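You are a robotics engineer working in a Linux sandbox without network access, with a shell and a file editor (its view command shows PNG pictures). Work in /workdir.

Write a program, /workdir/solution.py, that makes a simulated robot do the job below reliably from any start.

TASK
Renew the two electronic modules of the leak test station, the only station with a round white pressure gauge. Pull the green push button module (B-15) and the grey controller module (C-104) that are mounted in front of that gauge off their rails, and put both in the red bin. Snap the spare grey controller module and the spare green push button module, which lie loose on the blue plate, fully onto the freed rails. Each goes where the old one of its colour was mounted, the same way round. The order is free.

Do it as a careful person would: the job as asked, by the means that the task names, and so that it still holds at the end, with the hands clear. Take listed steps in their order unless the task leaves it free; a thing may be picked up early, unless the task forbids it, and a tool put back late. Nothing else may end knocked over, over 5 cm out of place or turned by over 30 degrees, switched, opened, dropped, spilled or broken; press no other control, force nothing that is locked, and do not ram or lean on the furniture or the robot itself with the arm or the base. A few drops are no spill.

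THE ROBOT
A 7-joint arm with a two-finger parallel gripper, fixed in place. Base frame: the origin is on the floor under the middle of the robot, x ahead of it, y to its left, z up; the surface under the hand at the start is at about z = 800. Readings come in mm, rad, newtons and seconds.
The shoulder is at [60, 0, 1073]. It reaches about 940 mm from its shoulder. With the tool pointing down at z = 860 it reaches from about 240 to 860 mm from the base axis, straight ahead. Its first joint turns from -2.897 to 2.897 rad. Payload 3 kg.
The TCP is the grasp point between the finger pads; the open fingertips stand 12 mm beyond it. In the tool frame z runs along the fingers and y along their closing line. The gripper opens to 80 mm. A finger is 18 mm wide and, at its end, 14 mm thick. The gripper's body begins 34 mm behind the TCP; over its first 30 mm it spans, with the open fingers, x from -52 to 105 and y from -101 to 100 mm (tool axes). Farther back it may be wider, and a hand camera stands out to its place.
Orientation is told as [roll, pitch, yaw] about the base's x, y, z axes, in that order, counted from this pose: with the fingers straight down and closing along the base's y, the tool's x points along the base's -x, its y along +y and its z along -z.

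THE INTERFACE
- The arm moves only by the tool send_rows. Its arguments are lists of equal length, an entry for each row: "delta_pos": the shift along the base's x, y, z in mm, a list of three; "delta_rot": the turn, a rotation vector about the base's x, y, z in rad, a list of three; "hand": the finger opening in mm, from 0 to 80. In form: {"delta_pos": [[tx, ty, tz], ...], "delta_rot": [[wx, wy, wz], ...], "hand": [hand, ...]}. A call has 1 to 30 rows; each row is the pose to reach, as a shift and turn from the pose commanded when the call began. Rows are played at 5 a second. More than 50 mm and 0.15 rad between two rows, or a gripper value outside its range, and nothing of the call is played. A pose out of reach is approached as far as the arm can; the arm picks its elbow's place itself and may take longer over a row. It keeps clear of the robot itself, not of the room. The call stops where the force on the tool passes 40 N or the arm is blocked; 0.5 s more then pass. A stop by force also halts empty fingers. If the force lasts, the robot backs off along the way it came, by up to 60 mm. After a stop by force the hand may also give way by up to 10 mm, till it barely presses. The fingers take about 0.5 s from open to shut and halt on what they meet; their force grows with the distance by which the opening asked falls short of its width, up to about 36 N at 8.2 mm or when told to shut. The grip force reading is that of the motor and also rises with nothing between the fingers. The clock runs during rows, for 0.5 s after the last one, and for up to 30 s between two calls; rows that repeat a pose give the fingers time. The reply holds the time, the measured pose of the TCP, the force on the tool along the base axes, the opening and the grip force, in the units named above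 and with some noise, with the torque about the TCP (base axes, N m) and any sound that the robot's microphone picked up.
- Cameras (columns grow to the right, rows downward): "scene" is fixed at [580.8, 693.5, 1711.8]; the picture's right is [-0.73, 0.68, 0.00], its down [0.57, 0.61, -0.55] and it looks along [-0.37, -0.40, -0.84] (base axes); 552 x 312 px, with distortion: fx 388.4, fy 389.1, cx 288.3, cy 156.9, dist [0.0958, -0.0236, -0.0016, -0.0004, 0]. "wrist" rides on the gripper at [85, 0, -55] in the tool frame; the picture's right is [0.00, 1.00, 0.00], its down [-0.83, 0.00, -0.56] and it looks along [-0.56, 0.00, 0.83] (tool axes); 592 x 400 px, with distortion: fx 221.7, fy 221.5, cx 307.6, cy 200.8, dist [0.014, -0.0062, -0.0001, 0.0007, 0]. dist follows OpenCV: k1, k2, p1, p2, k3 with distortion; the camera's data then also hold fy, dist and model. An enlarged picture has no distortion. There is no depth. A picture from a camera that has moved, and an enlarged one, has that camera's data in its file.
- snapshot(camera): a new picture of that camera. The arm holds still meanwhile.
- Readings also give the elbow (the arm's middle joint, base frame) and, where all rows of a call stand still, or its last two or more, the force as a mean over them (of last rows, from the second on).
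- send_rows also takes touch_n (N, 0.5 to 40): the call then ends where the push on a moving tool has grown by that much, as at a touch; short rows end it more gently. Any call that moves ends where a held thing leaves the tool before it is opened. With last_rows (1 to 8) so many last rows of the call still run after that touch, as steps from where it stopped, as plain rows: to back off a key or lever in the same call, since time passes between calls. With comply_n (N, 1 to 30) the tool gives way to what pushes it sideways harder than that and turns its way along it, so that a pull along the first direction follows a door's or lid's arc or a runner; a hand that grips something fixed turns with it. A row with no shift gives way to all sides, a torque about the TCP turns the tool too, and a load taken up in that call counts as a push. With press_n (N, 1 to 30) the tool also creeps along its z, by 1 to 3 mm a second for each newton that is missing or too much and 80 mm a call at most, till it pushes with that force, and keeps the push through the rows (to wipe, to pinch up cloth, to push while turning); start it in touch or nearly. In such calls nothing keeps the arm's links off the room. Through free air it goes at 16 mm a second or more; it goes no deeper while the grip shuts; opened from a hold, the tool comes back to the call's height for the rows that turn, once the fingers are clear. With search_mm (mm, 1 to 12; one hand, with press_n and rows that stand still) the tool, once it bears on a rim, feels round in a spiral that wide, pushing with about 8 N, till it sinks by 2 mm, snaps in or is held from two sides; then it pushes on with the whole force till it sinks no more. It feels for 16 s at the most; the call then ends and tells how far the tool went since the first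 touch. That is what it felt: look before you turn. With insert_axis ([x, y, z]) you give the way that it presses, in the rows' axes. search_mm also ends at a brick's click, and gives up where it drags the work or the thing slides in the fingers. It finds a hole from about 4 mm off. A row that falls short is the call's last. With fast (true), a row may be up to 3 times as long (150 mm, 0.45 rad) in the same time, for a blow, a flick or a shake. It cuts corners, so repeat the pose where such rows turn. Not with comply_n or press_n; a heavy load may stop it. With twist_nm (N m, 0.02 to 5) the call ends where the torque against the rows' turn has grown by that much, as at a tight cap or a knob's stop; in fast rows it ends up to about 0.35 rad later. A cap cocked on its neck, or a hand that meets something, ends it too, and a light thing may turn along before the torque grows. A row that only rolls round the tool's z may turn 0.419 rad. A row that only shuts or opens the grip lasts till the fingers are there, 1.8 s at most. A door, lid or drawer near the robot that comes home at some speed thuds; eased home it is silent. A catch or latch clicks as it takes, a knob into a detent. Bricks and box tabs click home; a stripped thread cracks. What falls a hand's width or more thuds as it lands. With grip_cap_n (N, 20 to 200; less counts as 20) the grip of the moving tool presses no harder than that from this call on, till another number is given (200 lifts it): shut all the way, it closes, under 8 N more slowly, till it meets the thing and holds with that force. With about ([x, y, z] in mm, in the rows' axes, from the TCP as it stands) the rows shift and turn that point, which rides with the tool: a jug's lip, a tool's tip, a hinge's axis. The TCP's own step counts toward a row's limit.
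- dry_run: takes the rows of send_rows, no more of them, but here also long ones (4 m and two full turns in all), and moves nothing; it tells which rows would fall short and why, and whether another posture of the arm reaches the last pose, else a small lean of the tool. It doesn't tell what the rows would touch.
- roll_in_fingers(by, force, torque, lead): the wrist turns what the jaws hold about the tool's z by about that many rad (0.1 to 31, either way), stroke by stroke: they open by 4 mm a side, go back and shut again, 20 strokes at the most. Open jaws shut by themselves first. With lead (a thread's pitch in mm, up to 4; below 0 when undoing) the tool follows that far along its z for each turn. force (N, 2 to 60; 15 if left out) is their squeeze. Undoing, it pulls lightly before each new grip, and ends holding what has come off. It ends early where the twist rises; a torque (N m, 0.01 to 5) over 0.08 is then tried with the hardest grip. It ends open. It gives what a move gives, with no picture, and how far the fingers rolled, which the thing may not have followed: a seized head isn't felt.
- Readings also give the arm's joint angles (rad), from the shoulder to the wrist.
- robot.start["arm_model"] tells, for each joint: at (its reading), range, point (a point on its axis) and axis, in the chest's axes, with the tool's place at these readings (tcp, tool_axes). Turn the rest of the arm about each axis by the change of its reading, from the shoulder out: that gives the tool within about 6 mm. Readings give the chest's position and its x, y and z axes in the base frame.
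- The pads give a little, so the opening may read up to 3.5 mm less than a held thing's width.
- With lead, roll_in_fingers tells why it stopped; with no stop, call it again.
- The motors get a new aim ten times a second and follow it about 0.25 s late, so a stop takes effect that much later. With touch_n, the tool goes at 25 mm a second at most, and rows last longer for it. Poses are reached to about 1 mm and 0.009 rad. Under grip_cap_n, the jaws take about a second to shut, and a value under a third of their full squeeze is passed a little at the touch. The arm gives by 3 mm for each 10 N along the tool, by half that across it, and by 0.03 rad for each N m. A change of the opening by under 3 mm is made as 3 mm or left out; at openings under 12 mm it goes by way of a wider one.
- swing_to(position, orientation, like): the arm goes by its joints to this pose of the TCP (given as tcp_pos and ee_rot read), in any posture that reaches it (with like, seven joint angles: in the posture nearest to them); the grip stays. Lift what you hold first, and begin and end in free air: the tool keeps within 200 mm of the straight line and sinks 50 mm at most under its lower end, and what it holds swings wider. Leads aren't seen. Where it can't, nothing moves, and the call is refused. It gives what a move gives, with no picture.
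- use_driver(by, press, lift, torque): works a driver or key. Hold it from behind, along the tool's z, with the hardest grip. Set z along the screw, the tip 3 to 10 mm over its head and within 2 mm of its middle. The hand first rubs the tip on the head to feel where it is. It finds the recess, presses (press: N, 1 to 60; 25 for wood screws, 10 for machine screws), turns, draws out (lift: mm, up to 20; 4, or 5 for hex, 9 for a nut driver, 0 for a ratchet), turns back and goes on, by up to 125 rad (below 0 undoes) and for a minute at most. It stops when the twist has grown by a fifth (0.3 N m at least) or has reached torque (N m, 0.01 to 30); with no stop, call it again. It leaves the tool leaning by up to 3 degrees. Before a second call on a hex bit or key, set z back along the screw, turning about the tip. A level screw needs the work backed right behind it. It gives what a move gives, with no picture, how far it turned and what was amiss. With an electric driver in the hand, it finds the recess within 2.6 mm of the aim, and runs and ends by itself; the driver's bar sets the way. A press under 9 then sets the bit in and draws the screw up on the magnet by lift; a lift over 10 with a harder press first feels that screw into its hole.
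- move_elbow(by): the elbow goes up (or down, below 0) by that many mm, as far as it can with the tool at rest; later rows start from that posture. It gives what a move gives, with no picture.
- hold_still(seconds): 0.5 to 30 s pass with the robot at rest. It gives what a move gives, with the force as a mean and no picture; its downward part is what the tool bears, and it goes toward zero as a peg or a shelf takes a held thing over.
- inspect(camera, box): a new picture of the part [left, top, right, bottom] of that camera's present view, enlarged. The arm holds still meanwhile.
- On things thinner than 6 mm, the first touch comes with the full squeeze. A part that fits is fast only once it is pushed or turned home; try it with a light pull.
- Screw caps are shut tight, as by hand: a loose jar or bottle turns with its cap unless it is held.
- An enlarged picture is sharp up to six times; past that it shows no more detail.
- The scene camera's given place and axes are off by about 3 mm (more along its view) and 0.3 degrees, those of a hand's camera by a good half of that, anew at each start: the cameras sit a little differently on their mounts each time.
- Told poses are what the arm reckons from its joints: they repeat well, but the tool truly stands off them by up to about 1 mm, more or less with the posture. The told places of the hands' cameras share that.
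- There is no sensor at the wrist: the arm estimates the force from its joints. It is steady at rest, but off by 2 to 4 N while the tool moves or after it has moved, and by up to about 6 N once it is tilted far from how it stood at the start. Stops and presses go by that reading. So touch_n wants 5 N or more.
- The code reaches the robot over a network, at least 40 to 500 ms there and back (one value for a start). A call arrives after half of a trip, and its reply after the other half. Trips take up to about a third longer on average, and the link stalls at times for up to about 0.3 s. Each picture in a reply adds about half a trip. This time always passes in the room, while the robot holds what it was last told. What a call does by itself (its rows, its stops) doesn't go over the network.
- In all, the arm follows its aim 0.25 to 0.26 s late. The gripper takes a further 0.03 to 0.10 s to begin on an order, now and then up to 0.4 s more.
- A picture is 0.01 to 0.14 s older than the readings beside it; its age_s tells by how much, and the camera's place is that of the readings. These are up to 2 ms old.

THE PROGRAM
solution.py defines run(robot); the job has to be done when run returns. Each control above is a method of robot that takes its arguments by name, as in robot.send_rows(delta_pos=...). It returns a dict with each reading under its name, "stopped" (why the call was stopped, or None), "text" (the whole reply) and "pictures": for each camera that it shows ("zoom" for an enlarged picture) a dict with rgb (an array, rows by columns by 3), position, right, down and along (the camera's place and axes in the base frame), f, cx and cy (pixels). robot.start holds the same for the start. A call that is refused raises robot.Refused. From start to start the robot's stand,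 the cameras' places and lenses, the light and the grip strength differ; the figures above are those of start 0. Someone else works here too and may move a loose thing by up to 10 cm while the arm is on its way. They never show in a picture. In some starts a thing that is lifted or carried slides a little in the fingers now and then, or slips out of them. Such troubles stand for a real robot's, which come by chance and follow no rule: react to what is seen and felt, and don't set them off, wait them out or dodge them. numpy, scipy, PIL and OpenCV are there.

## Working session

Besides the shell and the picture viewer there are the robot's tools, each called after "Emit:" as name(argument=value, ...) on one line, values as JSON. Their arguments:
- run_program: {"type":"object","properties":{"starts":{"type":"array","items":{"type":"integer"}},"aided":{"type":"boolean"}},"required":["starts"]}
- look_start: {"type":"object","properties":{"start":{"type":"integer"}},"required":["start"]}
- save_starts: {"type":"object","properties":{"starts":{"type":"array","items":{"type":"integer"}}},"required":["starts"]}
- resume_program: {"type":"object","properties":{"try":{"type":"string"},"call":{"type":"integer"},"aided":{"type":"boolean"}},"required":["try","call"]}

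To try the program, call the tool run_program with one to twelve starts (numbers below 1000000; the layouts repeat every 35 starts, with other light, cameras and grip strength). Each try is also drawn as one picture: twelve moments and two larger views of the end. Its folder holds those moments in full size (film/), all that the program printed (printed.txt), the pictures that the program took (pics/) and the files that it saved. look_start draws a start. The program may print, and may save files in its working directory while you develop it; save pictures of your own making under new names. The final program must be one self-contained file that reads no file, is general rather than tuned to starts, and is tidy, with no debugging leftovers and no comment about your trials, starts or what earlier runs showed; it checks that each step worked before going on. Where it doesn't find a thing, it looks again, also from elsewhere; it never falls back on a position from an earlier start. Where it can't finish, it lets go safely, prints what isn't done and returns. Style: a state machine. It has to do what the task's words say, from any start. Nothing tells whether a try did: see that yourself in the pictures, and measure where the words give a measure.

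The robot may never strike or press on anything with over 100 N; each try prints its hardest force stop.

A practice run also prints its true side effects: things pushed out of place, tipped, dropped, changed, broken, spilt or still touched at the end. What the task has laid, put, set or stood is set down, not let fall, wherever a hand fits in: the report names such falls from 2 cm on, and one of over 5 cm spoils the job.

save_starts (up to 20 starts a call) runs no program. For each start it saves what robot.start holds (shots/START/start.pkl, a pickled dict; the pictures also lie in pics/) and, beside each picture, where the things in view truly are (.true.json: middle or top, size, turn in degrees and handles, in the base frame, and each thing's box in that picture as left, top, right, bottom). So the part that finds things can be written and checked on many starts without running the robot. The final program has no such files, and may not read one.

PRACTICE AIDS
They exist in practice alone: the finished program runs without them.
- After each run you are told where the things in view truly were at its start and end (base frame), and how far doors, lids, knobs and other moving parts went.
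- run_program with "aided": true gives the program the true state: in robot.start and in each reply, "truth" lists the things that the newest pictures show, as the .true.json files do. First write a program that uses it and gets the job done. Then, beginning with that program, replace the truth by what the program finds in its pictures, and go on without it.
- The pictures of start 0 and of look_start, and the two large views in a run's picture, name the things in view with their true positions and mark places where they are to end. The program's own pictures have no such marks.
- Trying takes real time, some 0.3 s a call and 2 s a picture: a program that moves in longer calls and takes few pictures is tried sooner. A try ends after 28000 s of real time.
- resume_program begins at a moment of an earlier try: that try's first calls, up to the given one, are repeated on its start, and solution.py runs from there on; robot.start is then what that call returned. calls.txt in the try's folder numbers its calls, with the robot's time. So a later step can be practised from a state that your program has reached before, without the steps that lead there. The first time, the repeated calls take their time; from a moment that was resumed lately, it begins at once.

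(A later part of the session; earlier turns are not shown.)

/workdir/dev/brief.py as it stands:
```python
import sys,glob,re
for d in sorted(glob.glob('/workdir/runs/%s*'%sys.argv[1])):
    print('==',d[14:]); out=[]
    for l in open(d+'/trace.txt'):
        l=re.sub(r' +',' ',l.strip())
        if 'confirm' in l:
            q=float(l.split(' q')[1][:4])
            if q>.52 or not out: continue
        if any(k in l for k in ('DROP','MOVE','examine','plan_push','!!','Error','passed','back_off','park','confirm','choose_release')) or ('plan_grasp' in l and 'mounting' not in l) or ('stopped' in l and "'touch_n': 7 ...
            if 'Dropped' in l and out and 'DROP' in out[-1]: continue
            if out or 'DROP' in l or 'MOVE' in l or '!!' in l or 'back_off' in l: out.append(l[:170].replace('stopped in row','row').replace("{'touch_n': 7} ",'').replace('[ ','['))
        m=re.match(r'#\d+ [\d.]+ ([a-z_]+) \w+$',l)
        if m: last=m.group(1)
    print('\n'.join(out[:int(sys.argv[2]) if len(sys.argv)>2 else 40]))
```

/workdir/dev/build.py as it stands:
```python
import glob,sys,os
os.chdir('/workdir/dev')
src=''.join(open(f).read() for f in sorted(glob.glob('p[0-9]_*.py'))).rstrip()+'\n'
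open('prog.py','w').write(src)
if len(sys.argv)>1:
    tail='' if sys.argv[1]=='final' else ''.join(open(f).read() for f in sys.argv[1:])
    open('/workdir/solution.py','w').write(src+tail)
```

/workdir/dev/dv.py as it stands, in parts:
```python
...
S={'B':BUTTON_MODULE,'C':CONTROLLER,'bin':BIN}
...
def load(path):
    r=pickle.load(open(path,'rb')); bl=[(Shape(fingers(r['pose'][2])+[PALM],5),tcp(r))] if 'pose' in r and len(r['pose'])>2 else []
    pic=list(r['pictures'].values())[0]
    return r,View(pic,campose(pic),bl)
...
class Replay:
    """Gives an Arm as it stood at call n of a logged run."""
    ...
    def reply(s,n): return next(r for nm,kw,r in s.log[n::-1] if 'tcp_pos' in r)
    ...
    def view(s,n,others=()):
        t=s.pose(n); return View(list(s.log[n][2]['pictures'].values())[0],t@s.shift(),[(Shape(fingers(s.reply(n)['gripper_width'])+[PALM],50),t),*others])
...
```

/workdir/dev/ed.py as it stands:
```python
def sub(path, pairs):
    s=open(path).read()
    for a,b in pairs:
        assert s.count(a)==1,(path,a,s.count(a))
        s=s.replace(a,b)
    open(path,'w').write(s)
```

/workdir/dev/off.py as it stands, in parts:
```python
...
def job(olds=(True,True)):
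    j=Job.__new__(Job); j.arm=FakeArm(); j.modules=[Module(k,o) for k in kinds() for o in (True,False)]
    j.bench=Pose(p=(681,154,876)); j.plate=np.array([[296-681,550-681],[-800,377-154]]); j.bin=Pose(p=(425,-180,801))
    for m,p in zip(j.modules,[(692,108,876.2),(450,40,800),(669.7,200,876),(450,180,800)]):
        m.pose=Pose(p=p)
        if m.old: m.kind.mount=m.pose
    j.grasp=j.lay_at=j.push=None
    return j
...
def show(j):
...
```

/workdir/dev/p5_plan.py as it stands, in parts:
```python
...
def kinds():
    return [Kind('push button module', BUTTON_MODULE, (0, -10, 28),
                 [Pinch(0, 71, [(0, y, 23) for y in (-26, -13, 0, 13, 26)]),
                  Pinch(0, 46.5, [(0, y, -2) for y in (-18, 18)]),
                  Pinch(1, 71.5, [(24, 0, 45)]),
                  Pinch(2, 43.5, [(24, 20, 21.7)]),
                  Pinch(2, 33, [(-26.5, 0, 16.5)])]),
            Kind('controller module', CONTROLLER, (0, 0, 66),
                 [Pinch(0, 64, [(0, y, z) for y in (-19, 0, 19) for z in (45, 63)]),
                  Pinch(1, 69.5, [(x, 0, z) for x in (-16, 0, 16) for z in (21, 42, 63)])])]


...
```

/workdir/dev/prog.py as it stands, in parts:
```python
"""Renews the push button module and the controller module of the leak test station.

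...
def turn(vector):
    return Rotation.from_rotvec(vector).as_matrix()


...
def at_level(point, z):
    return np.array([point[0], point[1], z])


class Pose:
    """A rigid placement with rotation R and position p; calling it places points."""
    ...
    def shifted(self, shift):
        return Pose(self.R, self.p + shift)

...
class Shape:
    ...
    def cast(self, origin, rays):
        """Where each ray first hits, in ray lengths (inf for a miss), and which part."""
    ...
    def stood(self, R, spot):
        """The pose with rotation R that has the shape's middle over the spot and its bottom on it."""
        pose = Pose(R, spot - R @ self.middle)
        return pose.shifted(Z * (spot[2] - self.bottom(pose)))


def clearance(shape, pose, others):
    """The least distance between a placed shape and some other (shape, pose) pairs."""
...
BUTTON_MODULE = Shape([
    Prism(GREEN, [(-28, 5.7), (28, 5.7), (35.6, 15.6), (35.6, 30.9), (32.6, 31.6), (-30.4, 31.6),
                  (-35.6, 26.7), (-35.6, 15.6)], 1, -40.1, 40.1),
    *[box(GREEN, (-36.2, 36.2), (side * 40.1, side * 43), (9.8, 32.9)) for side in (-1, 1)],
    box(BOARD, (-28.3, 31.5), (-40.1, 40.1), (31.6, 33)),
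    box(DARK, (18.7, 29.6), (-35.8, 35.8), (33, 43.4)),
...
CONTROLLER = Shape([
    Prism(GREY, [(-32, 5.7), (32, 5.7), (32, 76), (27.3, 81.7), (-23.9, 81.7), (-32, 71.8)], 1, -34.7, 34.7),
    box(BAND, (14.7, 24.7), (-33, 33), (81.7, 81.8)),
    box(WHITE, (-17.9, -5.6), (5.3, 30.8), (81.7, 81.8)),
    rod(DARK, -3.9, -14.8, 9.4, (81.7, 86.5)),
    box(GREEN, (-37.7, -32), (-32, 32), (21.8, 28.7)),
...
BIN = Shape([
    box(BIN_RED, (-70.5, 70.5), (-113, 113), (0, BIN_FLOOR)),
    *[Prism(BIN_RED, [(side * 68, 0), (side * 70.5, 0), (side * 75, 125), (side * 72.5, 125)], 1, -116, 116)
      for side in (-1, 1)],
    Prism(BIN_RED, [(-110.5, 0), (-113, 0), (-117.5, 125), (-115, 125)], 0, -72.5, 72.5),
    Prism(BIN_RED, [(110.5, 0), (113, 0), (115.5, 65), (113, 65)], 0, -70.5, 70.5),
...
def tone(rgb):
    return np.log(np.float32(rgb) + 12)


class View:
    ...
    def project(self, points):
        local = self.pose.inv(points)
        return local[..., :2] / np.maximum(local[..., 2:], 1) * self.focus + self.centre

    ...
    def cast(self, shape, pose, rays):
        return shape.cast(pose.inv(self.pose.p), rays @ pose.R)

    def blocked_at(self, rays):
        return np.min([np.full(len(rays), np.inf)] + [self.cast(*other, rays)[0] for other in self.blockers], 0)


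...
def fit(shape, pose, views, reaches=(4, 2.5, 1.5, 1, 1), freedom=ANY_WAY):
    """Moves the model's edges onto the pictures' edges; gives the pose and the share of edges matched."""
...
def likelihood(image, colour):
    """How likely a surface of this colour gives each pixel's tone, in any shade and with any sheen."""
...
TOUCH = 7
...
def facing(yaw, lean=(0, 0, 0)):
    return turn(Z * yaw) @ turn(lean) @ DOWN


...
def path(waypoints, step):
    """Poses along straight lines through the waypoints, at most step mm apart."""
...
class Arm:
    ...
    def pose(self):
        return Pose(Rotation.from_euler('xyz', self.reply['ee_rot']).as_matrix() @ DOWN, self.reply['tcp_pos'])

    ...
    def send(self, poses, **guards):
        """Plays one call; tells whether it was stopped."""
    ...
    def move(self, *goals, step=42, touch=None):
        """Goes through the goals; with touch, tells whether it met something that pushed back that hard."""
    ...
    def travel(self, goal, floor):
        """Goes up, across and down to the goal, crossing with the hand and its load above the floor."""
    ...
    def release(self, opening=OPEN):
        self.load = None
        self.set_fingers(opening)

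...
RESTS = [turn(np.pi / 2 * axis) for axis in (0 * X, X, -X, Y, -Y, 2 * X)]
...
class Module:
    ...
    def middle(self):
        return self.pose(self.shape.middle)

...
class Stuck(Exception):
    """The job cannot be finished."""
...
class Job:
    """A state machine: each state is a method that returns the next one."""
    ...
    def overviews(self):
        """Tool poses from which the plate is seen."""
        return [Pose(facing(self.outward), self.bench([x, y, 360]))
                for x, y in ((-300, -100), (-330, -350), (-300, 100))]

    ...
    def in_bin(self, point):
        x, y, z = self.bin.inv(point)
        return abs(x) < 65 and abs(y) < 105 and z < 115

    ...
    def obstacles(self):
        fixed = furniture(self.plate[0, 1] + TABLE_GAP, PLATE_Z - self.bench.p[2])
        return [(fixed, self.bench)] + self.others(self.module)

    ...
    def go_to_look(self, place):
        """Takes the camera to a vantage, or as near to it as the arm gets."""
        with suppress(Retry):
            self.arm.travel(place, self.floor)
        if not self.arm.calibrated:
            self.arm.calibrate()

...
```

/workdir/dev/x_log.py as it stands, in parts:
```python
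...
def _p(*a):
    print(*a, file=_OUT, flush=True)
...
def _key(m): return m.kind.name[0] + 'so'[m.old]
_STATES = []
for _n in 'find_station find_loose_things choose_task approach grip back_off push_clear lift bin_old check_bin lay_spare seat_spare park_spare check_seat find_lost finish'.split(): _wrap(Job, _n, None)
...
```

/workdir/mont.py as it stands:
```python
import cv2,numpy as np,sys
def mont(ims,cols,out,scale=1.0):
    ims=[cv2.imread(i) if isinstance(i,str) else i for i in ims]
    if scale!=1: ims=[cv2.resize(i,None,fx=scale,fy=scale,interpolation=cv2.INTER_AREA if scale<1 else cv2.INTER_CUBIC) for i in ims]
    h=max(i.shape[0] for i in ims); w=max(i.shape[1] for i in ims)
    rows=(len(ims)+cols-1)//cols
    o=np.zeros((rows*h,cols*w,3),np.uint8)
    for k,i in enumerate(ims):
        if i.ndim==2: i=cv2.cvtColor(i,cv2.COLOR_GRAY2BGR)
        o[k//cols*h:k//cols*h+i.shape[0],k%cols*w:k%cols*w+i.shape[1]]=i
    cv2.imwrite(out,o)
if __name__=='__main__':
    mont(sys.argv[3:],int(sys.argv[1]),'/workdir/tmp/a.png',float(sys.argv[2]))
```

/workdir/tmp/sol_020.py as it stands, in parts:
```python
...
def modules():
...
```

```bash
cd /workdir/dev && cat > t18.py <<'E'
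from off import *
rng=np.random.default_rng(int(sys.argv[1]))
for it in range(int(sys.argv[2])):
    j=job(); k=rng.integers(4); m=j.modules[k]; j.module=m; m.loose=True
    for o in j.modules:
        if o is not m: o.done=True; o.pose=o.kind.mount if not o.old else Pose(p=(425,-140-80*(o.shape is CONTROLLER),805))
    while True:
        R=turn(Z*rng.normal(0,.5))@RESTS[rng.choice(6,p=[.3,.1,.1,.15,.15,.2])]
        m.pose=m.shape.stood(R,np.array([rng.uniform(440,555),rng.uniform(-120,200),800.]))
        if clearance(m.shape,m.pose.shifted(Z*3),j.obstacles())>0 and not j.in_bin(m.middle): break
    print(m.name[:9],m.middle.round(0),R[2].round(0),R[:,0].round(1),end=''); show(j); sys.stdout.flush()
E
(timeout 560 python3 t18.py 1 45 > a.txt &  timeout 560 python3 t18.py 2 45 > b.txt; wait); cat a.txt b.txt | wc -l; cat a.txt b.txt | grep -E "STUCK|  push" | sed 's/the .* lies.*take it//; s/push button module//' | cut -c1-170; cat a.txt b.txt | awk '{print $NF}' | sort -n | tail -5
```

```text
90
spare con [486. -26. 843.] [ 0.  0. -1.] [1.  0.1 0. ]  STUCK  18s
old push  [514.  -5. 825.] [0. 0. 1.] [ 0.9 -0.4  0. ]  STUCK  9s
old push  [544. -33. 836.] [1. 0. 0.] [ 0. -0.  1.]  STUCK  7s
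spare con [523.  57. 835.] [ 0. -1.  0.] [ 0.9 -0.4  0. ]  push spare controller module [553. 129. 856.] z[ 0.  0. -1.] y[0.38 0.92 0.  ] [-15. -37.   0.] 10s
20s
22s
23s
23s
25s
```

```bash
cd /workdir/dev && python3 - <<'E'
from ed import sub
sub('p5_plan.py',[('for z in (45, 63)]','for z in (12, 45, 63)]')])
E
python3 build.py x_log.py x_drop.py x_all.py
```

```text
(no output)
```

Emit:
run_program(starts=[4,7,8,9], aided=true)

```text
start 4: the program ran to its end; ended at 1038 s after 448 calls; force stops 0; side effects: buttons spare was dropped, not set down; controller spare was dropped, not set down; buttons1 was dropped, not set down; push button module was let fall 14 cm into its place; picture: runs/024_start4/film.png
truly, at the start (base frame, mm): leak test button rail middle [344.0, 568.0, 878.0], turned -45.0 degrees; push button module middle [342.0, 565.0, 901.0], turned -45.0 degrees; reject bin middle [357.0, 173.0, 862.0], turned -135.0 degrees; leak test controller rail middle [263.0, 618.0, 878.0], turned -45.0 degrees; controller module middle [259.0, 614.0, 917.0], turned -45.0 degrees; gauging run switch middle [514.0, 414.0, 963.0], turned to 70.0 degrees (shut 0.0, open 70.0); gauging data plug middle [443.0, 432.0, 917.0], turned -45.0 degrees; gauging data cable middle [383.0, 389.0, 855.0]; spare stop button middle [213.0, 340.0, 843.0], slid to -0.0 (shut 0.0, open 3.0); controller module middle [504.0, 426.0, 917.0], turned -45.0 degrees; gauging start button middle [549.0, 379.0, 920.0], slid to -0.0 (shut 0.0, open 3.0); gauging stop button middle [566.0, 362.0, 920.0], slid to -0.0 (shut 0.0, open 3.0); spare start button middle [196.0, 356.0, 843.0], slid to -0.0 (shut 0.0, open 3.0); push button module middle [219.0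, 346.0, 825.0], turned -45.0 degrees; push button module middle [572.0, 368.0, 901.0], turned -45.0 degrees; spare run switch middle [128.0, 432.0, 887.0], turned to 0.0 degrees (shut 0.0, open 70.0)
truly, at the end (base frame, mm): push button module middle [293.0, 311.0, 834.0], turned 39.0 degrees; reject bin middle [362.0, 167.0, 862.0], turned -136.0 degrees; leak test controller rail middle [263.0, 618.0, 878.0], turned -45.0 degrees; controller module middle [322.0, 197.0, 837.0], turned -45.0 degrees; leak test start button middle [273.0, 299.0, 854.0], slid to -0.0 (shut 0.0, open 3.0); leak test stop button middle [291.0, 313.0, 854.0], slid to -0.0 (shut 0.0, open 3.0); spare run switch middle [268.0, 603.0, 963.0], turned to 0.0 degrees (shut 0.0, open 70.0); spare stop button middle [336.0, 559.0, 919.0], slid to -0.0 (shut 0.0, open 3.0); gauging data plug middle [443.0, 432.0, 917.0], turned -45.0 degrees; spare start button middle [320.0, 575.0, 919.0], slid to -0.0 (shut 0.0, open 3.0); gauging data cable middle [383.0, 389.0, 855.0]; leak test data plug middle [198.0, 620.0, 917.0], turned -45.0 degrees
truly, parts that move: gauging run switch turns from 0 (shut) to 70 (open) degrees: 70 at the start, 70 to 70 on the way, 70 at the end; spare stop button slides from 0 (shut) to 3 (open) mm: -0 at the start, -0 to -0 on the way, -0 at the end; gauging start button slides from 0 (shut) to 3 (open) mm: -0 at the start, -0 to -0 on the way, -0 at the end; gauging stop button slides from 0 (shut) to 3 (open) mm: -0 at the start, -0 to -0 on the way, -0 at the end; spare start button slides from 0 (shut) to 3 (open) mm: -0 at the start, -0 to -0 on the way, -0 at the end; spare run switch turns from 0 (shut) to 70 (open) degrees: 0 at the start, 0 to 0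 on the way, 0 at the end; leak test run switch turns from 0 (shut) to 70 (open) degrees: 70 at the start, 70 to 70 on the way, 70 at the end; leak test start button slides from 0 (shut) to 3 (open) mm: -0 at the start, -0 to -0 on the way, -0 at the end
The old push button module slipped out of the fingers.
The spare push button module slipped out of the fingers.
The old controller module slipped out of the fingers.
The spare controller module slipped out of the fingers.
Giving up: the old push button module lies where the hand cannot take it.
Not done: the old push button module is not in the bin.

start 7: the program ran to its end; ended at 594 s after 257 calls; force stops 0; side effects: controller1 was dropped, not set down; controller module was let fall 16 cm into its place; picture: runs/024_start7/film.png
truly, at the start (base frame, mm): leak test button rail middle [380.0, 603.0, 878.0], turned -45.0 degrees; push button module middle [377.0, 601.0, 901.0], turned -45.0 degrees; reject bin middle [392.0, 209.0, 862.0], turned -135.0 degrees; controller module middle [295.0, 649.0, 917.0], turned -45.0 degrees; spare run switch middle [163.0, 467.0, 887.0], turned to 0.0 degrees (shut 0.0, open 70.0); controller module middle [153.0, 479.0, 841.0], turned -45.0 degrees
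truly, at the end (base frame, mm): push button module middle [341.0, 226.0, 829.0], turned -134.0 degrees; reject bin middle [394.0, 207.0, 862.0], turned -135.0 degrees; leak test controller rail middle [299.0, 653.0, 878.0], turned -45.0 degrees; controller module middle [275.0, 308.0, 833.0], turned -43.0 degrees; spare run switch middle [305.0, 638.0, 963.0], turned to 0.0 degrees (shut 0.0, open 70.0); leak test run switch middle [255.0, 265.0, 826.0], turned to 70.0 degrees (shut 0.0, open 70.0); leak test stop button middle [335.0, 232.0, 848.0], slid to -0.0 (shut 0.0, open 3.0); leak test start button middle [351.0, 249.0, 848.0], slid to -0.0 (shut 0.0, open 3.0); spare stop button middle [371.0, 595.0, 919.0], slid to -0.0 (shut 0.0, open 3.0); gauging data plug middle [478.0, 467.0, 917.0], turned -45.0 degrees; spare start button middle [354.0, 612.0, 920.0], slid to -0.0 (shut 0.0, open 3.0); gauging data cable middle [418.0, 425.0, 855.0]; leak test data plug middle [233.0, 655.0, 917.0], turned -45.0 degrees
truly, parts that move: spare run switch turns from 0 (shut) to 70 (open) degrees: 0 at the start, 0 to 0 on the way, 0 at the end; leak test run switch turns from 0 (shut) to 70 (open) degrees: 70 at the start, 70 to 70 on the way, 70 at the end; leak test start button slides from 0 (shut) to 3 (open) mm: -0 at the start, -0 to -0 on the way, -0 at the end; leak test stop button slides from 0 (shut) to 3 (open) mm: -0 at the start, -0 to -0 on the way, -0 at the end; pressure knob turns from 0 (shut) to 270 (open) degrees: 225 at the start, 225 to 225 on the way, 225 at the end; gauging run switch turns from 0 (shut) to 70 (open) degrees: 70 at the start, 70 to 70 on the way, 70 at the end; test ram slides from 0 (shut) to 36 (open) mm: -0 at the start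, -0 to -0 on the way, -0 at the end; spare start button slides from 0 (shut) to 3 (open) mm: -0 at the start, -0 to -0 on the way, -0 at the end
The old push button module slipped out of the fingers.
The spare push button module slipped out of the fingers.
The old controller module slipped out of the fingers.
The spare controller module slipped out of the fingers.
Giving up: the old controller module lies where the hand cannot take it.
Not done: the old controller module is not in the bin.

start 8: the program ran to its end; ended at 556 s after 229 calls; force stops 0; side effects: buttons1 was dropped, not set down; push button module was let fall 14 cm into its place; picture: runs/024_start8/film.png
truly, at the start (base frame, mm): push button module middle [342.0, 565.0, 901.0], turned -45.0 degrees; reject bin middle [357.0, 173.0, 862.0], turned -135.0 degrees; leak test controller rail middle [263.0, 618.0, 878.0], turned -45.0 degrees; controller module middle [259.0, 613.0, 917.0], turned -45.0 degrees; leak test run switch middle [269.0, 602.0, 963.0], turned to 70.0 degrees (shut 0.0, open 70.0); leak test stop button middle [336.0, 559.0, 920.0], slid to -0.0 (shut 0.0, open 3.0); leak test start button middle [320.0, 576.0, 920.0], slid to -0.0 (shut 0.0, open 3.0); gauging data plug middle [443.0, 431.0, 917.0], turned -45.0 degrees; gauging run switch middle [514.0, 414.0, 963.0], turned to 70.0 degrees (shut 0.0, open 70.0); controller module middle [504.0, 425.0, 917.0], turned -45.0 degrees; leak test data plug middle [198.0, 619.0, 917.0], turned -45.0 degrees; valve lead middle [427.0, 652.0, 939.0]; spare run switch middle [128.0, 432.0, 887.0], turned to 0.0 degrees (shut 0.0, open 70.0); gauging data cable middle [383.0, 389.0, 855.0];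 pressure knob middle [411.0, 770.0, 1080.0], turned to 225.0 degrees (shut 0.0, open 270.0); switch lead middle [517.0, 665.0, 993.0]
truly, at the end (base frame, mm): push button module middle [373.0, 156.0, 828.0], turned -135.0 degrees; reject bin middle [355.0, 175.0, 862.0], turned -135.0 degrees; leak test controller rail middle [263.0, 618.0, 878.0], turned -45.0 degrees; controller module middle [311.0, 225.0, 839.0], turned -17.0 degrees; spare run switch middle [269.0, 602.0, 963.0], turned to 0.0 degrees (shut 0.0, open 70.0); spare stop button middle [336.0, 560.0, 919.0], slid to -0.0 (shut 0.0, open 3.0); leak test run switch middle [277.0, 194.0, 824.0], turned to 70.0 degrees (shut 0.0, open 70.0); spare start button middle [319.0, 576.0, 919.0], slid to -0.0 (shut 0.0, open 3.0); gauging data plug middle [443.0, 431.0, 917.0], turned -45.0 degrees; leak test data plug middle [198.0, 619.0, 917.0], turned -45.0 degrees; gauging data cable middle [383.0, 389.0, 855.0]
truly, parts that move: leak test run switch turns from 0 (shut) to 70 (open) degrees: 70 at the start, 70 to 70 on the way, 70 at the end; leak test stop button slides from 0 (shut) to 3 (open) mm: -0 at the start, -0 to -0 on the way, -0 at the end; leak test start button slides from 0 (shut) to 3 (open) mm: -0 at the start, -0 to -0 on the way, -0 at the end; gauging run switch turns from 0 (shut) to 70 (open) degrees: 70 at the start, 70 to 70 on the way, 70 at the end; spare run switch turns from 0 (shut) to 70 (open) degrees: 0 at the start, 0 to 0 on the way, 0 at the end; pressure knob turns from 0 (shut) to 270 (open) degrees: 225 at the start, 225 to 225 on the way, 225 at the end; spare stop button slides from 0 (shut) to 3 (open) mm: -0 at the start, -0 to -0 on the way, -0 at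 the end; spare start button slides from 0 (shut) to 3 (open) mm: -0 at the start, -0 to -0 on the way, -0 at the end
The old push button module slipped out of the fingers.
The spare push button module slipped out of the fingers.
The old controller module slipped out of the fingers.
The spare controller module slipped out of the fingers.
Both modules are renewed.

start 9: the program ran to its end; ended at 592 s after 169 calls; force stops 0; side effects: buttons spare tipped; controller1 was dropped, not set down; controller module was let fall 7 cm into its place; picture: runs/024_start9/film.png
truly, at the start (base frame, mm): push button module middle [342.0, 636.0, 901.0], turned -45.0 degrees; reject bin middle [357.0, 244.0, 862.0], turned -135.0 degrees; controller module middle [259.0, 684.0, 917.0], turned -45.0 degrees; spare run switch middle [128.0, 503.0, 887.0], turned to 0.0 degrees (shut 0.0, open 70.0); controller module middle [118.0, 514.0, 841.0], turned -45.0 degrees; spare start button middle [196.0, 427.0, 843.0], slid to -0.0 (shut 0.0, open 3.0); leak test run switch middle [269.0, 673.0, 963.0], turned to 70.0 degrees (shut 0.0, open 70.0); leak test data plug middle [198.0, 690.0, 917.0], turned -45.0 degrees; spare stop button middle [213.0, 411.0, 843.0], slid to -0.0 (shut 0.0, open 3.0); leak test data cable middle [180.0, 653.0, 847.0]; push button module middle [219.0, 417.0, 825.0], turned -45.0 degrees; leak test start button middle [319.0, 646.0, 920.0], slid to -0.0 (shut 0.0, open 3.0); leak test stop button middle [336.0, 630.0, 920.0], slid to -0.0 (shut 0.0, open 3.0)
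truly, at the end (base frame, mm): leak test button rail middle [344.0, 639.0, 878.0], turned -45.0 degrees; push button module middle [314.0, 283.0, 840.0], turned -135.0 degrees; reject bin middle [357.0, 244.0, 862.0], turned -135.0 degrees; leak test controller rail middle [263.0, 688.0, 878.0], turned -45.0 degrees; controller module middle [235.0, 660.0, 925.0], turned -46.0 degrees; spare run switch middle [126.0, 505.0, 887.0], turned to 0.0 degrees (shut 0.0, open 70.0); leak test run switch middle [248.0, 652.0, 971.0], turned to 70.0 degrees (shut 0.0, open 70.0); push button module middle [169.0, 379.0, 824.0], turned -84.0 degrees; controller module middle [116.0, 516.0, 841.0], turned -44.0 degrees; leak test stop button middle [327.0, 270.0, 849.0], slid to -0.0 (shut 0.0, open 3.0); gauging data plug middle [443.0, 502.0, 917.0], turned -45.0 degrees; leak test data plug middle [198.0, 690.0, 917.0], turned -45.0 degrees; gauging data cable middle [383.0, 460.0, 855.0]
truly, parts that move: spare run switch turns from 0 (shut) to 70 (open) degrees: 0 at the start, 0 to 0 on the way, 0 at the end; spare start button slides from 0 (shut) to 3 (open) mm: -0 at the start, -0 to -0 on the way, -0 at the end; leak test run switch turns from 0 (shut) to 70 (open) degrees: 70 at the start, 70 to 70 on the way, 70 at the end; spare stop button slides from 0 (shut) to 3 (open) mm: -0 at the start, -0 to -0 on the way, -0 at the end; leak test start button slides from 0 (shut) to 3 (open) mm: -0 at the start, -0 to -0 on the way, -0 at the end; leak test stop button slides from 0 (shut) to 3 (open) mm: -0 at the start, -0 to -0 on the way, -0 at the end; pressure knob turns from 0 (shut) to 270 (open) degrees: 225 at the start, 225 to 225 on the way, 225 at the end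; gauging run switch turns from 0 (shut) to 70 (open) degrees: 70 at the start, 70 to 70 on the way, 70 at the end
The old push button module slipped out of the fingers.
The spare push button module slipped out of the fingers.
The old controller module slipped out of the fingers.
Giving up: the spare push button module was not found again.
Not done: the spare push button module is not on its rail.
Not done: the old controller module is not in the bin.
Not done: the spare controller module is not on its rail.
```

```bash
cd /workdir; python3 dev/brief.py 024_start4 45; python3 dev/brief.py 024_start7 25; python3 dev/brief.py 024_start9 40
```

```text
== 024_start4
DROP po [529.2 -2.2 988.9]
#45 examine [473.8 -30.8 840. ] -> [476.7 -37.3 831.3] up[-6 0 8] x[1 8 -6] 19s
#45 plan_grasp po False 5s
DROP ps [488.9 45.5 981.9]
#72 examine [333.5 91. 817.3] -> [333.7 91.4 822.6] up[0 0 -10] x[-8 7 0] 18s
#72 plan_grasp po False 5s
#89 plan_grasp ps w71 c0.00 tool [333.8 91.4 827.2] up[0 0 -10] x[-7 -8 0] lay [436.2 -467.2 824.7] up[0 0 -10] x[10 0 0] 9s
#112 plan_grasp po False 5s
#113 plan_grasp ps w71 c1.48 tool [435.5 -495.4 827.9] up[8 0 -6] x[0 6 8] lay [436.2 -507.2 843.1] up[0 10 0] x[10 0 0] 14s
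#136 plan_grasp po False 5s
#137 plan_grasp ps w71 c0.99 tool [436.3 -508.7 871. ] up[8 0 -6] x[0 6 8] lay [436.2 -467.2 824.7] up[0 0 10] x[0 10 0] 15s
#162 plan_grasp po False 5s
#163 plan_grasp ps w71 c0.00 tool [436.1 -467.2 826.6] up[0 0 -10] x[-10 0 0] lay [436.2 -467.2 824.7] up[0 0 10] x[10 0 0] 9s
#186 plan_grasp po False 5s
#197 plan_grasp ps w71 c0.00 tool [436.2 -467.6 826.2] up[0 0 -10] x[0 10 0] lay [436.2 -467.2 824.7] up[0 0 10] x[10 0 0] 13s
#219 plan_grasp po False 5s
#230 plan_grasp ps w71 c0.00 tool [436.6 -468.2 826.2] up[0 0 -10] x[0 10 0] lay [436.2 -467.2 824.7] up[0 0 10] x[10 0 0] 12s
#252 plan_grasp po False 5s
#293 plan_grasp po False 5s
#308 choose_release [-0.7 53. 70. ][0. -0. 0.] 0s
DROP co [564.1 104.7 1020.4]
#316 confirm [443.6 182.5 842.5] up[-1 1 10] x[10 0 -1] q0.23 0s
#325 examine [514.5 132.5 835. ] -> [514.9 128.7 830.7] up[10 0 -1] x[-1 0 10] 12s
#325 plan_grasp po False 5s
#326 plan_grasp co w70 c0.03 tool [513.7 128.5 852.6] up[0 0 -10] x[-10 -1 0] 0s
#341 choose_release [-8. 47.9 60.4][0. 6.3 0. ] 0s
#354 plan_grasp po False 5s
DROP cs [554.7 192.7 1019.6]
#382 examine [458.6 208. 828.1] -> [460.9 205.1 830.9] up[10 0 -1] x[-1 0 10] 12s
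#382 plan_grasp po False 5s
#383 plan_grasp cs w70 c1.36 tool [438.8 208.5 832.8] up[8 0 -6] x[6 -1 8] lay [436.2 172.8 843.4] up[0 0 10] x[0 -10 0] 15s
#408 plan_grasp po False 6s
#444 plan_grasp po False 6s
#444 plan_push po False 13s
!! Stuck('the old push button module lies where the hand cannot take it')
== 024_start7
DROP po [673.9 97.8 981.1]
#51 examine [690.5 105.6 906.7] -> [693.5 106.6 903.9] up[0 0 10] x[10 0 0] 20s
#65 choose_release [-27.1 47.5 49.3][6.3 18.9 -0. ] 2s
#79 confirm [403.7 -131. 816.8] up[0 0 10] x[0 10 0] q0.40 0s
#80 confirm [410.1 -120.2 833.9] up[0 0 10] x[-10 0 0] q0.24 0s
#81 confirm [409.2 -120.2 832.5] up[0 0 10] x[10 0 0] q0.25 0s
DROP ps [658.9 88.5 982. ]
#107 examine [626.7 108.2 900.5] -> [628.7 108.2 899.2] up[1 0 10] x[9 4 1] 18s
#119 see_load False [0.1 -10.3 27.8][0.4 -0. 0. ] 3s
#122 see_load False [0.1 -10.3 27.8][0.4 -0. 0. ] 3s
#122 294.5 park_spare ps
#127 see_load False [0.1 -10.3 27.8][0.4 -0. 0. ] 3s
#180 choose_release [0.3 -16. 73.8][0. 19.8 178.9] 8s
DROP co [529.1 17. 1021.4]
#195 examine [406. -19.7 849.6] -> [410.6 -24.9 830.7] up[10 0 -1] x[-1 0 10] 11s
#195 plan_grasp co False 6s
DROP cs [452.5 179.7 951. ]
#222 examine [443.7 180. 850.5] -> [450.2 181.1 841.7] up[0 0 10] x[10 0 0] 11s
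#222 plan_grasp co False 5s
#253 plan_grasp co False 6s
#253 plan_push co False 7s
!! Stuck('the old controller module lies where the hand cannot take it')
== 024_start9
DROP po [559. 26.4 987.2]
#42 confirm [445.3 39.8 829.2] up[-2 0 10] x[10 1 -2] q0.44 0s
#51 examine [530.8 27.4 829.5] -> [528.4 29.5 835.7] up[-10 0 0] x[0 0 -10] 21s
#52 plan_grasp po w33 c1.32 tool [521.5 33.5 865.2] up[2 0 -10] x[-4 -9 2] 0s
#66 choose_release [-0.7 64. 72.1][0. 6.3 0. ] 0s
#80 confirm [424.4 -106.5 846.7] up[-10 0 0] x[0 0 -10] q0.37 0s
#81 confirm [438.9 -108.6 829. ] up[-10 0 0] x[0 0 -10] q0.13 0s
#82 confirm [437.8 -107.1 822.7] up[-10 0 0] x[0 0 -10] q0.13 0s
DROP ps [622. 78.7 981.4]
#108 examine [777.2 77. 900.2] -> None 34s
#112 examine [722.7 108.7 868.4] -> [670. 238.3 899.1] up[1 1 10] x[-10 0 1] 13s
#112 plan_grasp ps False 4s
DROP co [636.3 200.6 1020.9]
#131 confirm [667.4 238.8 898.3] up[2 -1 10] x[-10 0 2] q0.23 0s
#133 confirm [701.5 244.2 815.8] up[0 0 10] x[10 3 0] q0.22 0s
#134 confirm [724.3 226. 803.9] up[0 0 10] x[0 10 0] q0.24 0s
#141 examine [824.7 288.2 881.3] -> None 31s
#147 examine [634.1 193.8 881.3] -> None 37s
#153 examine [601.9 225.4 829. ] -> None 33s
#157 examine [816.8 207.9 881.6] -> [963.2 205.9 943.8] up[7 -7 -4] x[-8 0 7] 29s
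#161 examine [755.3 287.6 900.2] -> None 35s
!! Stuck('the spare push button module was not found again')
```

```bash
cd /workdir/dev && grep -n "choose_task" ../runs/024_start7/trace.txt | tail -2; cat > x_t2.py <<'E'
RESUME=('024_start7',253,'choose_task')
def choose_task(self):
    arm=self.arm; m=self.module=self.modules[2]
    top=m.pose(m.shape.corners)[:,2].max()
    y=self.bench.R[:,1]
    tool=Pose(facing(self.outward-np.pi/2*0),at_level(m.middle,top+12)-y*0)
    tool=Pose(facing(self.outward),at_level(m.middle,top+12)-8*y)
    arm.opening=0
    arm.travel(tool.shifted(Z*30),self.floor)
    arm.move(tool.shifted(-Z*8),step=2,touch=TOUCH)
    _p('touch',arm.pose.p,top,arm.reply['wrist_force'])
    a=arm.pose
    arm.send([a]*3+path([a,a.shifted(70*y)],4),press_n=8)
    _p('dragged',arm.pose.p-a.p,arm.reply['wrist_force'],arm.reply['stopped'])
    arm.move(arm.pose.shifted(Z*60))
    arm.release()
    self.go_to_look(self.overviews[0])
    raise Stuck('test')
Job.choose_task=choose_task
E
python3 build.py x_log.py x_t2.py; python3 - <<'E'
import pickle
L=pickle.load(open('/workdir/runs/024_start4/log.pkl','rb'))
for n in (187,188,196,197): print(n,L[n][0],str({k:v for k,v in L[n][2].items() if k!='text'})[:600])
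print(L[185][2].get('joint angles'))
E
```

```text
135:#222 507.6 choose_task cs
154:#253 572.7 choose_task cs
187 dry_run {'stopped': None, 'would fall short': 'row 27, 28, 29 (row 27: joint 7 at its end (1 is at the shoulder); short by 0.0 mm and 0.942 rad; another posture of the arm reaches the last pose)', 'truth': [{'name': 'push button module', 'centre': [293.0, 311.0, 834.0], 'size': [86.0, 73.0, 49.0], 'yaw': 39.0, 'tilt': 34, 'foot_top_z': [793.0, 875.0]}, {'name': 'reject bin', 'centre': [362.0, 167.0, 862.0], 'size': [150.0, 235.0, 125.0], 'yaw': -136.0, 'tilt': 0, 'foot_top_z': [800.0, 925.0], 'handles': [[282.0, 249.0, 865.0]]}, {'name': 'controller module', 'centre': [259.0, 614.0, 917.0], 'size': [7
188 dry_run {'stopped': None, 'would fall short': 'row 27, 28, 29 (row 27: joint 7 at its end (1 is at the shoulder); short by 1.0 mm and 0.908 rad; another posture of the arm reaches the last pose)', 'truth': [{'name': 'push button module', 'centre': [293.0, 311.0, 834.0], 'size': [86.0, 73.0, 49.0], 'yaw': 39.0, 'tilt': 34, 'foot_top_z': [793.0, 875.0]}, {'name': 'reject bin', 'centre': [362.0, 167.0, 862.0], 'size': [150.0, 235.0, 125.0], 'yaw': -136.0, 'tilt': 0, 'foot_top_z': [800.0, 925.0], 'handles': [[282.0, 249.0, 865.0]]}, {'name': 'controller module', 'centre': [259.0, 614.0, 917.0], 'size': [7
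196 dry_run {'stopped': None, 'would fall short': 'row 14, 15, 16, 17, 18, 19, 20, 21 (row 14: joint 2, 7 at its end (1 is at the shoulder); short by 1.0 mm and 0.977 rad; another posture of the arm reaches the last pose)', 'truth': [{'name': 'push button module', 'centre': [293.0, 311.0, 834.0], 'size': [86.0, 73.0, 49.0], 'yaw': 39.0, 'tilt': 34, 'foot_top_z': [793.0, 875.0]}, {'name': 'reject bin', 'centre': [362.0, 167.0, 862.0], 'size': [150.0, 235.0, 125.0], 'yaw': -136.0, 'tilt': 0, 'foot_top_z': [800.0, 925.0], 'handles': [[282.0, 249.0, 865.0]]}, {'name': 'controller module', 'centre': [259.0, 61
197 dry_run {'stopped': None, 'every row is in reach': '', 'truth': [{'name': 'push button module', 'centre': [293.0, 311.0, 834.0], 'size': [86.0, 73.0, 49.0], 'yaw': 39.0, 'tilt': 34, 'foot_top_z': [793.0, 875.0]}, {'name': 'reject bin', 'centre': [362.0, 167.0, 862.0], 'size': [150.0, 235.0, 125.0], 'yaw': -136.0, 'tilt': 0, 'foot_top_z': [800.0, 925.0], 'handles': [[282.0, 249.0, 865.0]]}, {'name': 'controller module', 'centre': [259.0, 614.0, 917.0], 'size': [70.0, 70.0, 82.0], 'yaw': -45.0, 'tilt': 0, 'foot_top_z': [876.0, 958.0]}, {'name': 'spare stop button', 'centre': [564.0, -27.0, 843.0], 'hand
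[-0.079, 0.337, 0.035, 2.363, -0.04, 0.442, 0.778]
```

Emit:
resume_program(try="024_start7", call=253, aided=true)

```text
start 7: the program ran to its end; ended at 590 s after 6 calls; force stops 0; side effects: controller1 was dropped, not set down; controller module was let fall 16 cm into its place; picture: runs/025_start7/film.png
truly, at the start (base frame, mm): leak test button rail middle [380.0, 603.0, 878.0], turned -45.0 degrees; push button module middle [377.0, 601.0, 901.0], turned -45.0 degrees; reject bin middle [392.0, 209.0, 862.0], turned -135.0 degrees; controller module middle [295.0, 649.0, 917.0], turned -45.0 degrees; spare run switch middle [163.0, 467.0, 887.0], turned to 0.0 degrees (shut 0.0, open 70.0); controller module middle [153.0, 479.0, 841.0], turned -45.0 degrees
truly, at the end (base frame, mm): push button module middle [341.0, 226.0, 829.0], turned -134.0 degrees; reject bin middle [394.0, 207.0, 862.0], turned -135.0 degrees; leak test controller rail middle [299.0, 653.0, 878.0], turned -45.0 degrees; controller module middle [270.0, 314.0, 833.0], turned -43.0 degrees; spare run switch middle [305.0, 638.0, 963.0], turned to 0.0 degrees (shut 0.0, open 70.0); leak test run switch middle [250.0, 270.0, 826.0], turned to 70.0 degrees (shut 0.0, open 70.0); leak test stop button middle [335.0, 232.0, 848.0], slid to -0.0 (shut 0.0, open 3.0); leak test start button middle [351.0, 249.0, 848.0], slid to -0.0 (shut 0.0, open 3.0); spare stop button middle [371.0, 595.0, 919.0], slid to -0.0 (shut 0.0, open 3.0); gauging data plug middle [478.0, 467.0, 917.0], turned -45.0 degrees; spare start button middle [354.0, 612.0, 920.0], slid to -0.0 (shut 0.0, open 3.0); gauging data cable middle [418.0, 425.0, 855.0]; leak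 test data plug middle [233.0, 655.0, 917.0], turned -45.0 degrees
truly, parts that move: spare run switch turns from 0 (shut) to 70 (open) degrees: 0 at the start, 0 to 0 on the way, 0 at the end; leak test run switch turns from 0 (shut) to 70 (open) degrees: 70 at the start, 70 to 70 on the way, 70 at the end; leak test start button slides from 0 (shut) to 3 (open) mm: -0 at the start, -0 to -0 on the way, -0 at the end; leak test stop button slides from 0 (shut) to 3 (open) mm: -0 at the start, -0 to -0 on the way, -0 at the end; gauging run switch turns from 0 (shut) to 70 (open) degrees: 70 at the start, 70 to 70 on the way, 70 at the end; test ram slides from 0 (shut) to 36 (open) mm: -0 at the start, -0 to -0 on the way, -0 at the end; spare start button slides from 0 (shut) to 3 (open) mm: -0 at the start, -0 to -0 on the way, -0 at the end; spare stop button slides from 0 (shut) to 3 (open) mm: -0 at the start, -0 to -0 on the way, -0 at the end
Giving up: list index out of range.
Not done: the old controller module is not in the bin.
```

```bash
cd /workdir; cat runs/025_start7/trace.txt | cut -c1-220; tail -8 runs/025_start7/calls.txt; python3 - <<'E'
import pickle
L=pickle.load(open('/workdir/runs/025_start7/log.pkl','rb'))
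for n in range(254,len(L)): print(n,L[n][0],{k:v for k,v in L[n][1].items() if k not in('delta_pos','delta_rot','hand')},L[n][2].get('tcp_pos'),L[n][2].get('wrist_force'),L[n][2].get('stopped'))
E
```

```text
#255 581.9 finish co
252 572.7 s send_rows
253 572.9 s inspect
254 577.4 s send_rows
255 581.9 s send_rows
256 583.4 s send_rows
257 585.4 s send_rows
258 587.0 s send_rows
259 589.8 s send_rows
254 send_rows {} [277.2, 298.9, 914.7] [-2.0, -2.2, -1.5] None
255 send_rows {'touch_n': 7} [277.5, 298.8, 881.1] [-0.9, -0.8, 1.6] stopped in row 19: the force on the tool changed by as much as was asked; the commanded pose now lies on the row's line, as far along as the tool got
256 send_rows {} [277.6, 298.8, 881.1] [-0.7, -0.5, 0.8] None
257 send_rows {} [277.5, 298.7, 881.2] [-0.5, -1.7, 0.2] None
258 send_rows {} [277.3, 298.6, 921.5] [-1.7, -1.8, -0.4] None
259 send_rows {} [194.7, 341.0, 1235.7] [-0.6, -1.0, -0.6] None
```

```bash
cd /workdir/dev && sed -i "s/^_STATES = \[\]/_STATES = ['']/" x_log.py && python3 build.py x_log.py x_t2.py
```

```text
(no output)
```

Emit:
resume_program(try="024_start7", call=253, aided=true)

```text
start 7: the program ran to its end; ended at 595 s after 10 calls; force stops 1, the hardest at 40 N; side effects: controller1 was dropped, not set down; controller module was let fall 16 cm into its place; picture: runs/026_start7/film.png
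truly, at the start (base frame, mm): leak test button rail middle [380.0, 603.0, 878.0], turned -45.0 degrees; push button module middle [377.0, 601.0, 901.0], turned -45.0 degrees; reject bin middle [392.0, 209.0, 862.0], turned -135.0 degrees; controller module middle [295.0, 649.0, 917.0], turned -45.0 degrees; spare run switch middle [163.0, 467.0, 887.0], turned to 0.0 degrees (shut 0.0, open 70.0); controller module middle [153.0, 479.0, 841.0], turned -45.0 degrees
truly, at the end (base frame, mm): push button module middle [341.0, 226.0, 829.0], turned -134.0 degrees; reject bin middle [394.0, 207.0, 862.0], turned -135.0 degrees; leak test controller rail middle [299.0, 653.0, 878.0], turned -45.0 degrees; controller module middle [273.0, 312.0, 833.0], turned -43.0 degrees; spare run switch middle [305.0, 638.0, 963.0], turned to 0.0 degrees (shut 0.0, open 70.0); leak test run switch middle [253.0, 268.0, 826.0], turned to 70.0 degrees (shut 0.0, open 70.0); leak test stop button middle [335.0, 232.0, 848.0], slid to -0.0 (shut 0.0, open 3.0); leak test start button middle [351.0, 249.0, 848.0], slid to -0.0 (shut 0.0, open 3.0); spare stop button middle [371.0, 595.0, 919.0], slid to -0.0 (shut 0.0, open 3.0); gauging data plug middle [478.0, 467.0, 917.0], turned -45.0 degrees; spare start button middle [354.0, 612.0, 920.0], slid to -0.0 (shut 0.0, open 3.0); gauging data cable middle [418.0, 425.0, 855.0]; leak test data plug middle [233.0, 655.0, 917.0], turned -45.0 degrees
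truly, parts that move: spare run switch turns from 0 (shut) to 70 (open) degrees: 0 at the start, 0 to 0 on the way, 0 at the end; spare start button slides from 0 (shut) to 3 (open) mm: -0 at the start, -0 to -0 on the way, -0 at the end; spare stop button slides from 0 (shut) to 3 (open) mm: -0 at the start, -0 to -0 on the way, -0 at the end; test ram slides from 0 (shut) to 36 (open) mm: -0 at the start, -0 to -0 on the way, -0 at the end; gauging run switch turns from 0 (shut) to 70 (open) degrees: 70 at the start, 70 to 70 on the way, 70 at the end; gauging stop button slides from 0 (shut) to 3 (open) mm: -0 at the start, -0 to -0 on the way, -0 at the end; leak test run switch turns from 0 (shut) to 70 (open) degrees: 70 at the start, 70 to 70 on the way, 70 at the end; leak test stop button slides from 0 (shut) to 3 (open) mm: -0 at the start, -0 to -0 on the way, -0 at the end
Giving up: test.
Not done: the old controller module is not in the bin.
```

```bash
cd /workdir; cat runs/026_start7/trace.txt | cut -c1-220
```

```text
    #255 581.8 [277.7 299.1 881.2] F [-0.8 -0.2 -0.5] w 0.0 {'touch_n': 7} stopped in row 20: touch b [] 
touch [277.7 299.1 881.2] 872.4048674195419 [-0.8, -0.2, -0.5]
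    #256 583.6 [272.7 304.1 881.8] F [-0.6 -0.8 -1.4] w 0.0 {'press_n': 8} stopped in row 7: the force on the tool passed its [] 
dragged [-5.   5.   0.6] [-0.6, -0.8, -1.4] stopped in row 7: the force on the tool passed its limit at 40 N (the readings are from after the stop); the commanded pose is now the measured one
#259 589.5 finish co
```

```bash
cd /workdir; cd dev; cat > t19.py <<'E'
from dv import *
import re
def hue_share(shape,pose,view):
    px=view.project(pose(shape.corners)); lo=np.clip(px.min(0),0,view.size-1).astype(int); hi=np.clip(px.max(0),0,view.size-1).astype(int)
    g=np.mgrid[lo[0]:hi[0]:3,lo[1]:hi[1]:3].reshape(2,-1).T
    rays=view.rays(g); d,part=view.cast(shape,pose,rays); ok=np.isfinite(d)&(view.blocked_at(rays)>d)
    g,part=g[ok],part[ok]
    img=tone(cv2.blur(view.rgb,(3,3)))[g[:,1],g[:,0]]
    L=np.zeros(len(g))
    for k in set(part): L[part==k]=likelihood(img[part==k][None],shape.colours[k])[0]
    return L
out=[]
for d in sorted(glob.glob('/workdir/runs/02[34]_*')):
    run=d[14:]; r=Replay(run); st=pickle.load(open(d+'/states.pkl','rb')); keys=sorted(st)
    for l in open(d+'/trace.txt'):
        m=re.match(r'  #(\d+) examine .* -> \[',l)
        if not m: continue
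        n=int(m.group(1)); nxt=next((k for k in keys if k[0]>=n),None); S=st[nxt]; cur=S['cur']
        bench=Pose(*S['bench']); W=Pose(p=(681,154,876))@bench.inv
        mid=np.array(re.findall(r'-> \[([^\]]*)\]',l)[0].split(),float)
        c=[(k,Pose(*S['mods'][k][0])) for k in range(4)]; c=[(k,P) for k,P in c if np.linalg.norm(W(P([BUTTON_MODULE,CONTROLLER][k//2].middle))-mid)<1]
        if not c: print(run,n,'(not kept)'); continue
        k,P=c[0]; sh=[BUTTON_MODULE,CONTROLLER][k//2]
        ns=[i for i in range(n,n-6,-1) if r.log[i][0]=='inspect'][:2]
        oth=[(BIN,Pose(*S['bin']))]+[([BUTTON_MODULE,CONTROLLER][i//2],Pose(*S['mods'][i][0])) for i in range(4) if i!=k]
        vs=[r.view(i,oth) for i in ns]; _,q=fit(sh,P,vs,(1.3,1.3)); qs=[fit(sh,P,[v],(1.3,))[1] for v in vs]
        L=np.concatenate([hue_share(sh,P,v) for v in vs])
        print(run,n,'BC'[k//2],mid,P.R[2].round(1),'q %.2f'%q,np.round(qs,2),'col',[round(np.mean(L>t),2) for t in (.05,.2,.5)],len(L))
E
python3 t19.py
```

```text
023_start2 75 B [450.9  34.3 823.8] [ 0. -0.  1.] q 0.82 [0.86 0.83] col [np.float64(0.93), np.float64(0.88), np.float64(0.83)] 5240
023_start2 134 C [ 407.7 -240.   838.1] [-1.  0.  0.] q 0.70 [0.76 0.71] col [np.float64(0.9), np.float64(0.88), np.float64(0.85)] 5082
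023_start2 158 C [446.4 179.3 842.5] [-0.  0.  1.] q 0.83 [0.85 0.84] col [np.float64(1.0), np.float64(0.99), np.float64(0.97)] 5359
023_start4 47 B [ 399.6 -115.1  827.5] [ 0. -0.  1.] q 0.78 [0.81 0.77] col [np.float64(0.77), np.float64(0.68), np.float64(0.6)] 3955
023_start4 71 B [492.4  56.8 840.9] [-0. -1. -0.] q 0.63 [0.7  0.63] col [np.float64(0.96), np.float64(0.95), np.float64(0.92)] 3427
023_start5 49 B [692.7  96.5 905.6] [ 0. -0.  1.] q 0.79 [0.82 0.8 ] col [np.float64(0.94), np.float64(0.91), np.float64(0.84)] 5072
023_start5 79 B [527.5  24.6 824. ] [ 0. -0.  1.] q 0.76 [0.82 0.77] col [np.float64(0.92), np.float64(0.89), np.float64(0.85)] 5305
023_start5 132 B [468.9  39.2 824.3] [ 0. -0.  1.] q 0.84 [0.86 0.86] col [np.float64(0.93), np.float64(0.9), np.float64(0.85)] 5553
023_start5 190 C [458.3  88.8 831.3] [ 1.  -0.  -0.1] q 0.73 [0.73 0.75] col [np.float64(1.0), np.float64(0.99), np.float64(0.98)] 6037
023_start5 238 C [ 423.5 -212.7  835.5] [ 1.   0.  -0.1] q 0.71 [0.83 0.74] col [np.float64(0.89), np.float64(0.88), np.float64(0.87)] 6145
023_start5 261 C [452.5 166.4 842.3] [0. 0. 1.] q 0.81 [0.84 0.81] col [np.float64(1.0), np.float64(0.99), np.float64(0.98)] 5411
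023_start5 286 C [451.1 166.1 842.3] [0. 0. 1.] q 0.82 [0.85 0.81] col [np.float64(1.0), np.float64(0.99), np.float64(0.97)] 5727
023_start7 50 B [695.8 107.  902.9] [-0.1 -0.   1. ] q 0.69 [0.75 0.66] col [np.float64(0.77), np.float64(0.7), np.float64(0.62)] 4703
024_start4 45 B [476.7 -37.3 831.3] [-0.6 -0.   0.8] q 0.74 [0.73 0.8 ] col [np.float64(0.84), np.float64(0.75), np.float64(0.63)] 4226
024_start4 72 B [333.7  91.4 822.6] [-0. -0. -1.] q 0.73 [0.79 0.76] col [np.float64(0.99), np.float64(0.99), np.float64(0.99)] 5541
024_start4 325 C [514.9 128.7 830.7] [ 1.   0.  -0.1] q 0.78 [0.84 0.77] col [np.float64(0.97), np.float64(0.96), np.float64(0.96)] 5952
024_start4 382 C [460.9 205.1 830.9] [ 1.   0.  -0.1] q 0.73 [0.83 0.74] col [np.float64(1.0), np.float64(1.0), np.float64(1.0)] 6169
024_start7 51 B [693.5 106.6 903.9] [-0. -0.  1.] q 0.71 [0.77 0.72] col [np.float64(0.79), np.float64(0.72), np.float64(0.63)] 4983
024_start7 107 B [628.7 108.2 899.2] [ 0.1 -0.   1. ] q 0.70 [0.76 0.7 ] col [np.float64(0.87), np.float64(0.81), np.float64(0.73)] 5109
024_start7 195 C [410.6 -24.9 830.7] [ 1.   0.  -0.1] q 0.62 [0.72 0.67] col [np.float64(0.95), np.float64(0.94), np.float64(0.93)] 5346
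024_start7 222 C [450.2 181.1 841.7] [-0.  0.  1.] q 0.68 [0.82 0.73] col [np.float64(1.0), np.float64(1.0), np.float64(0.97)] 5322
024_start8 48 B [ 424.9 -192.9  827.3] [ 0. -0. -1.] q 0.57 [0.65 0.61] col [np.float64(0.87), np.float64(0.85), np.float64(0.82)] 4889
024_start8 74 B [450.8  41.1 823.4] [-0.  0.  1.] q 0.58 [0.72 0.79] col [np.float64(0.93), np.float64(0.9), np.float64(0.84)] 5210
024_start8 132 C [426.8  49.3 833.8] [-0.  1.  0.] q 0.52 [0.66 0.66] col [np.float64(0.99), np.float64(0.99), np.float64(0.99)] 6096
024_start8 192 C [446.2 181.7 843.7] [-0.  0.  1.] q 0.56 [0.74 0.69] col [np.float64(0.99), np.float64(0.98), np.float64(0.96)] 5404
024_start9 51 B [528.4  29.5 835.7] [-1. -0. -0.] q 0.69 [0.72 0.71] col [np.float64(0.94), np.float64(0.92), np.float64(0.89)] 4006
024_start9 112 B [670.  238.3 899.1] [0.1 0.1 1. ] q 0.00 [0.69 0.  ] col [np.float64(1.0), np.float64(1.0), np.float64(0.8)] 20
024_start9 157 (not kept)
```

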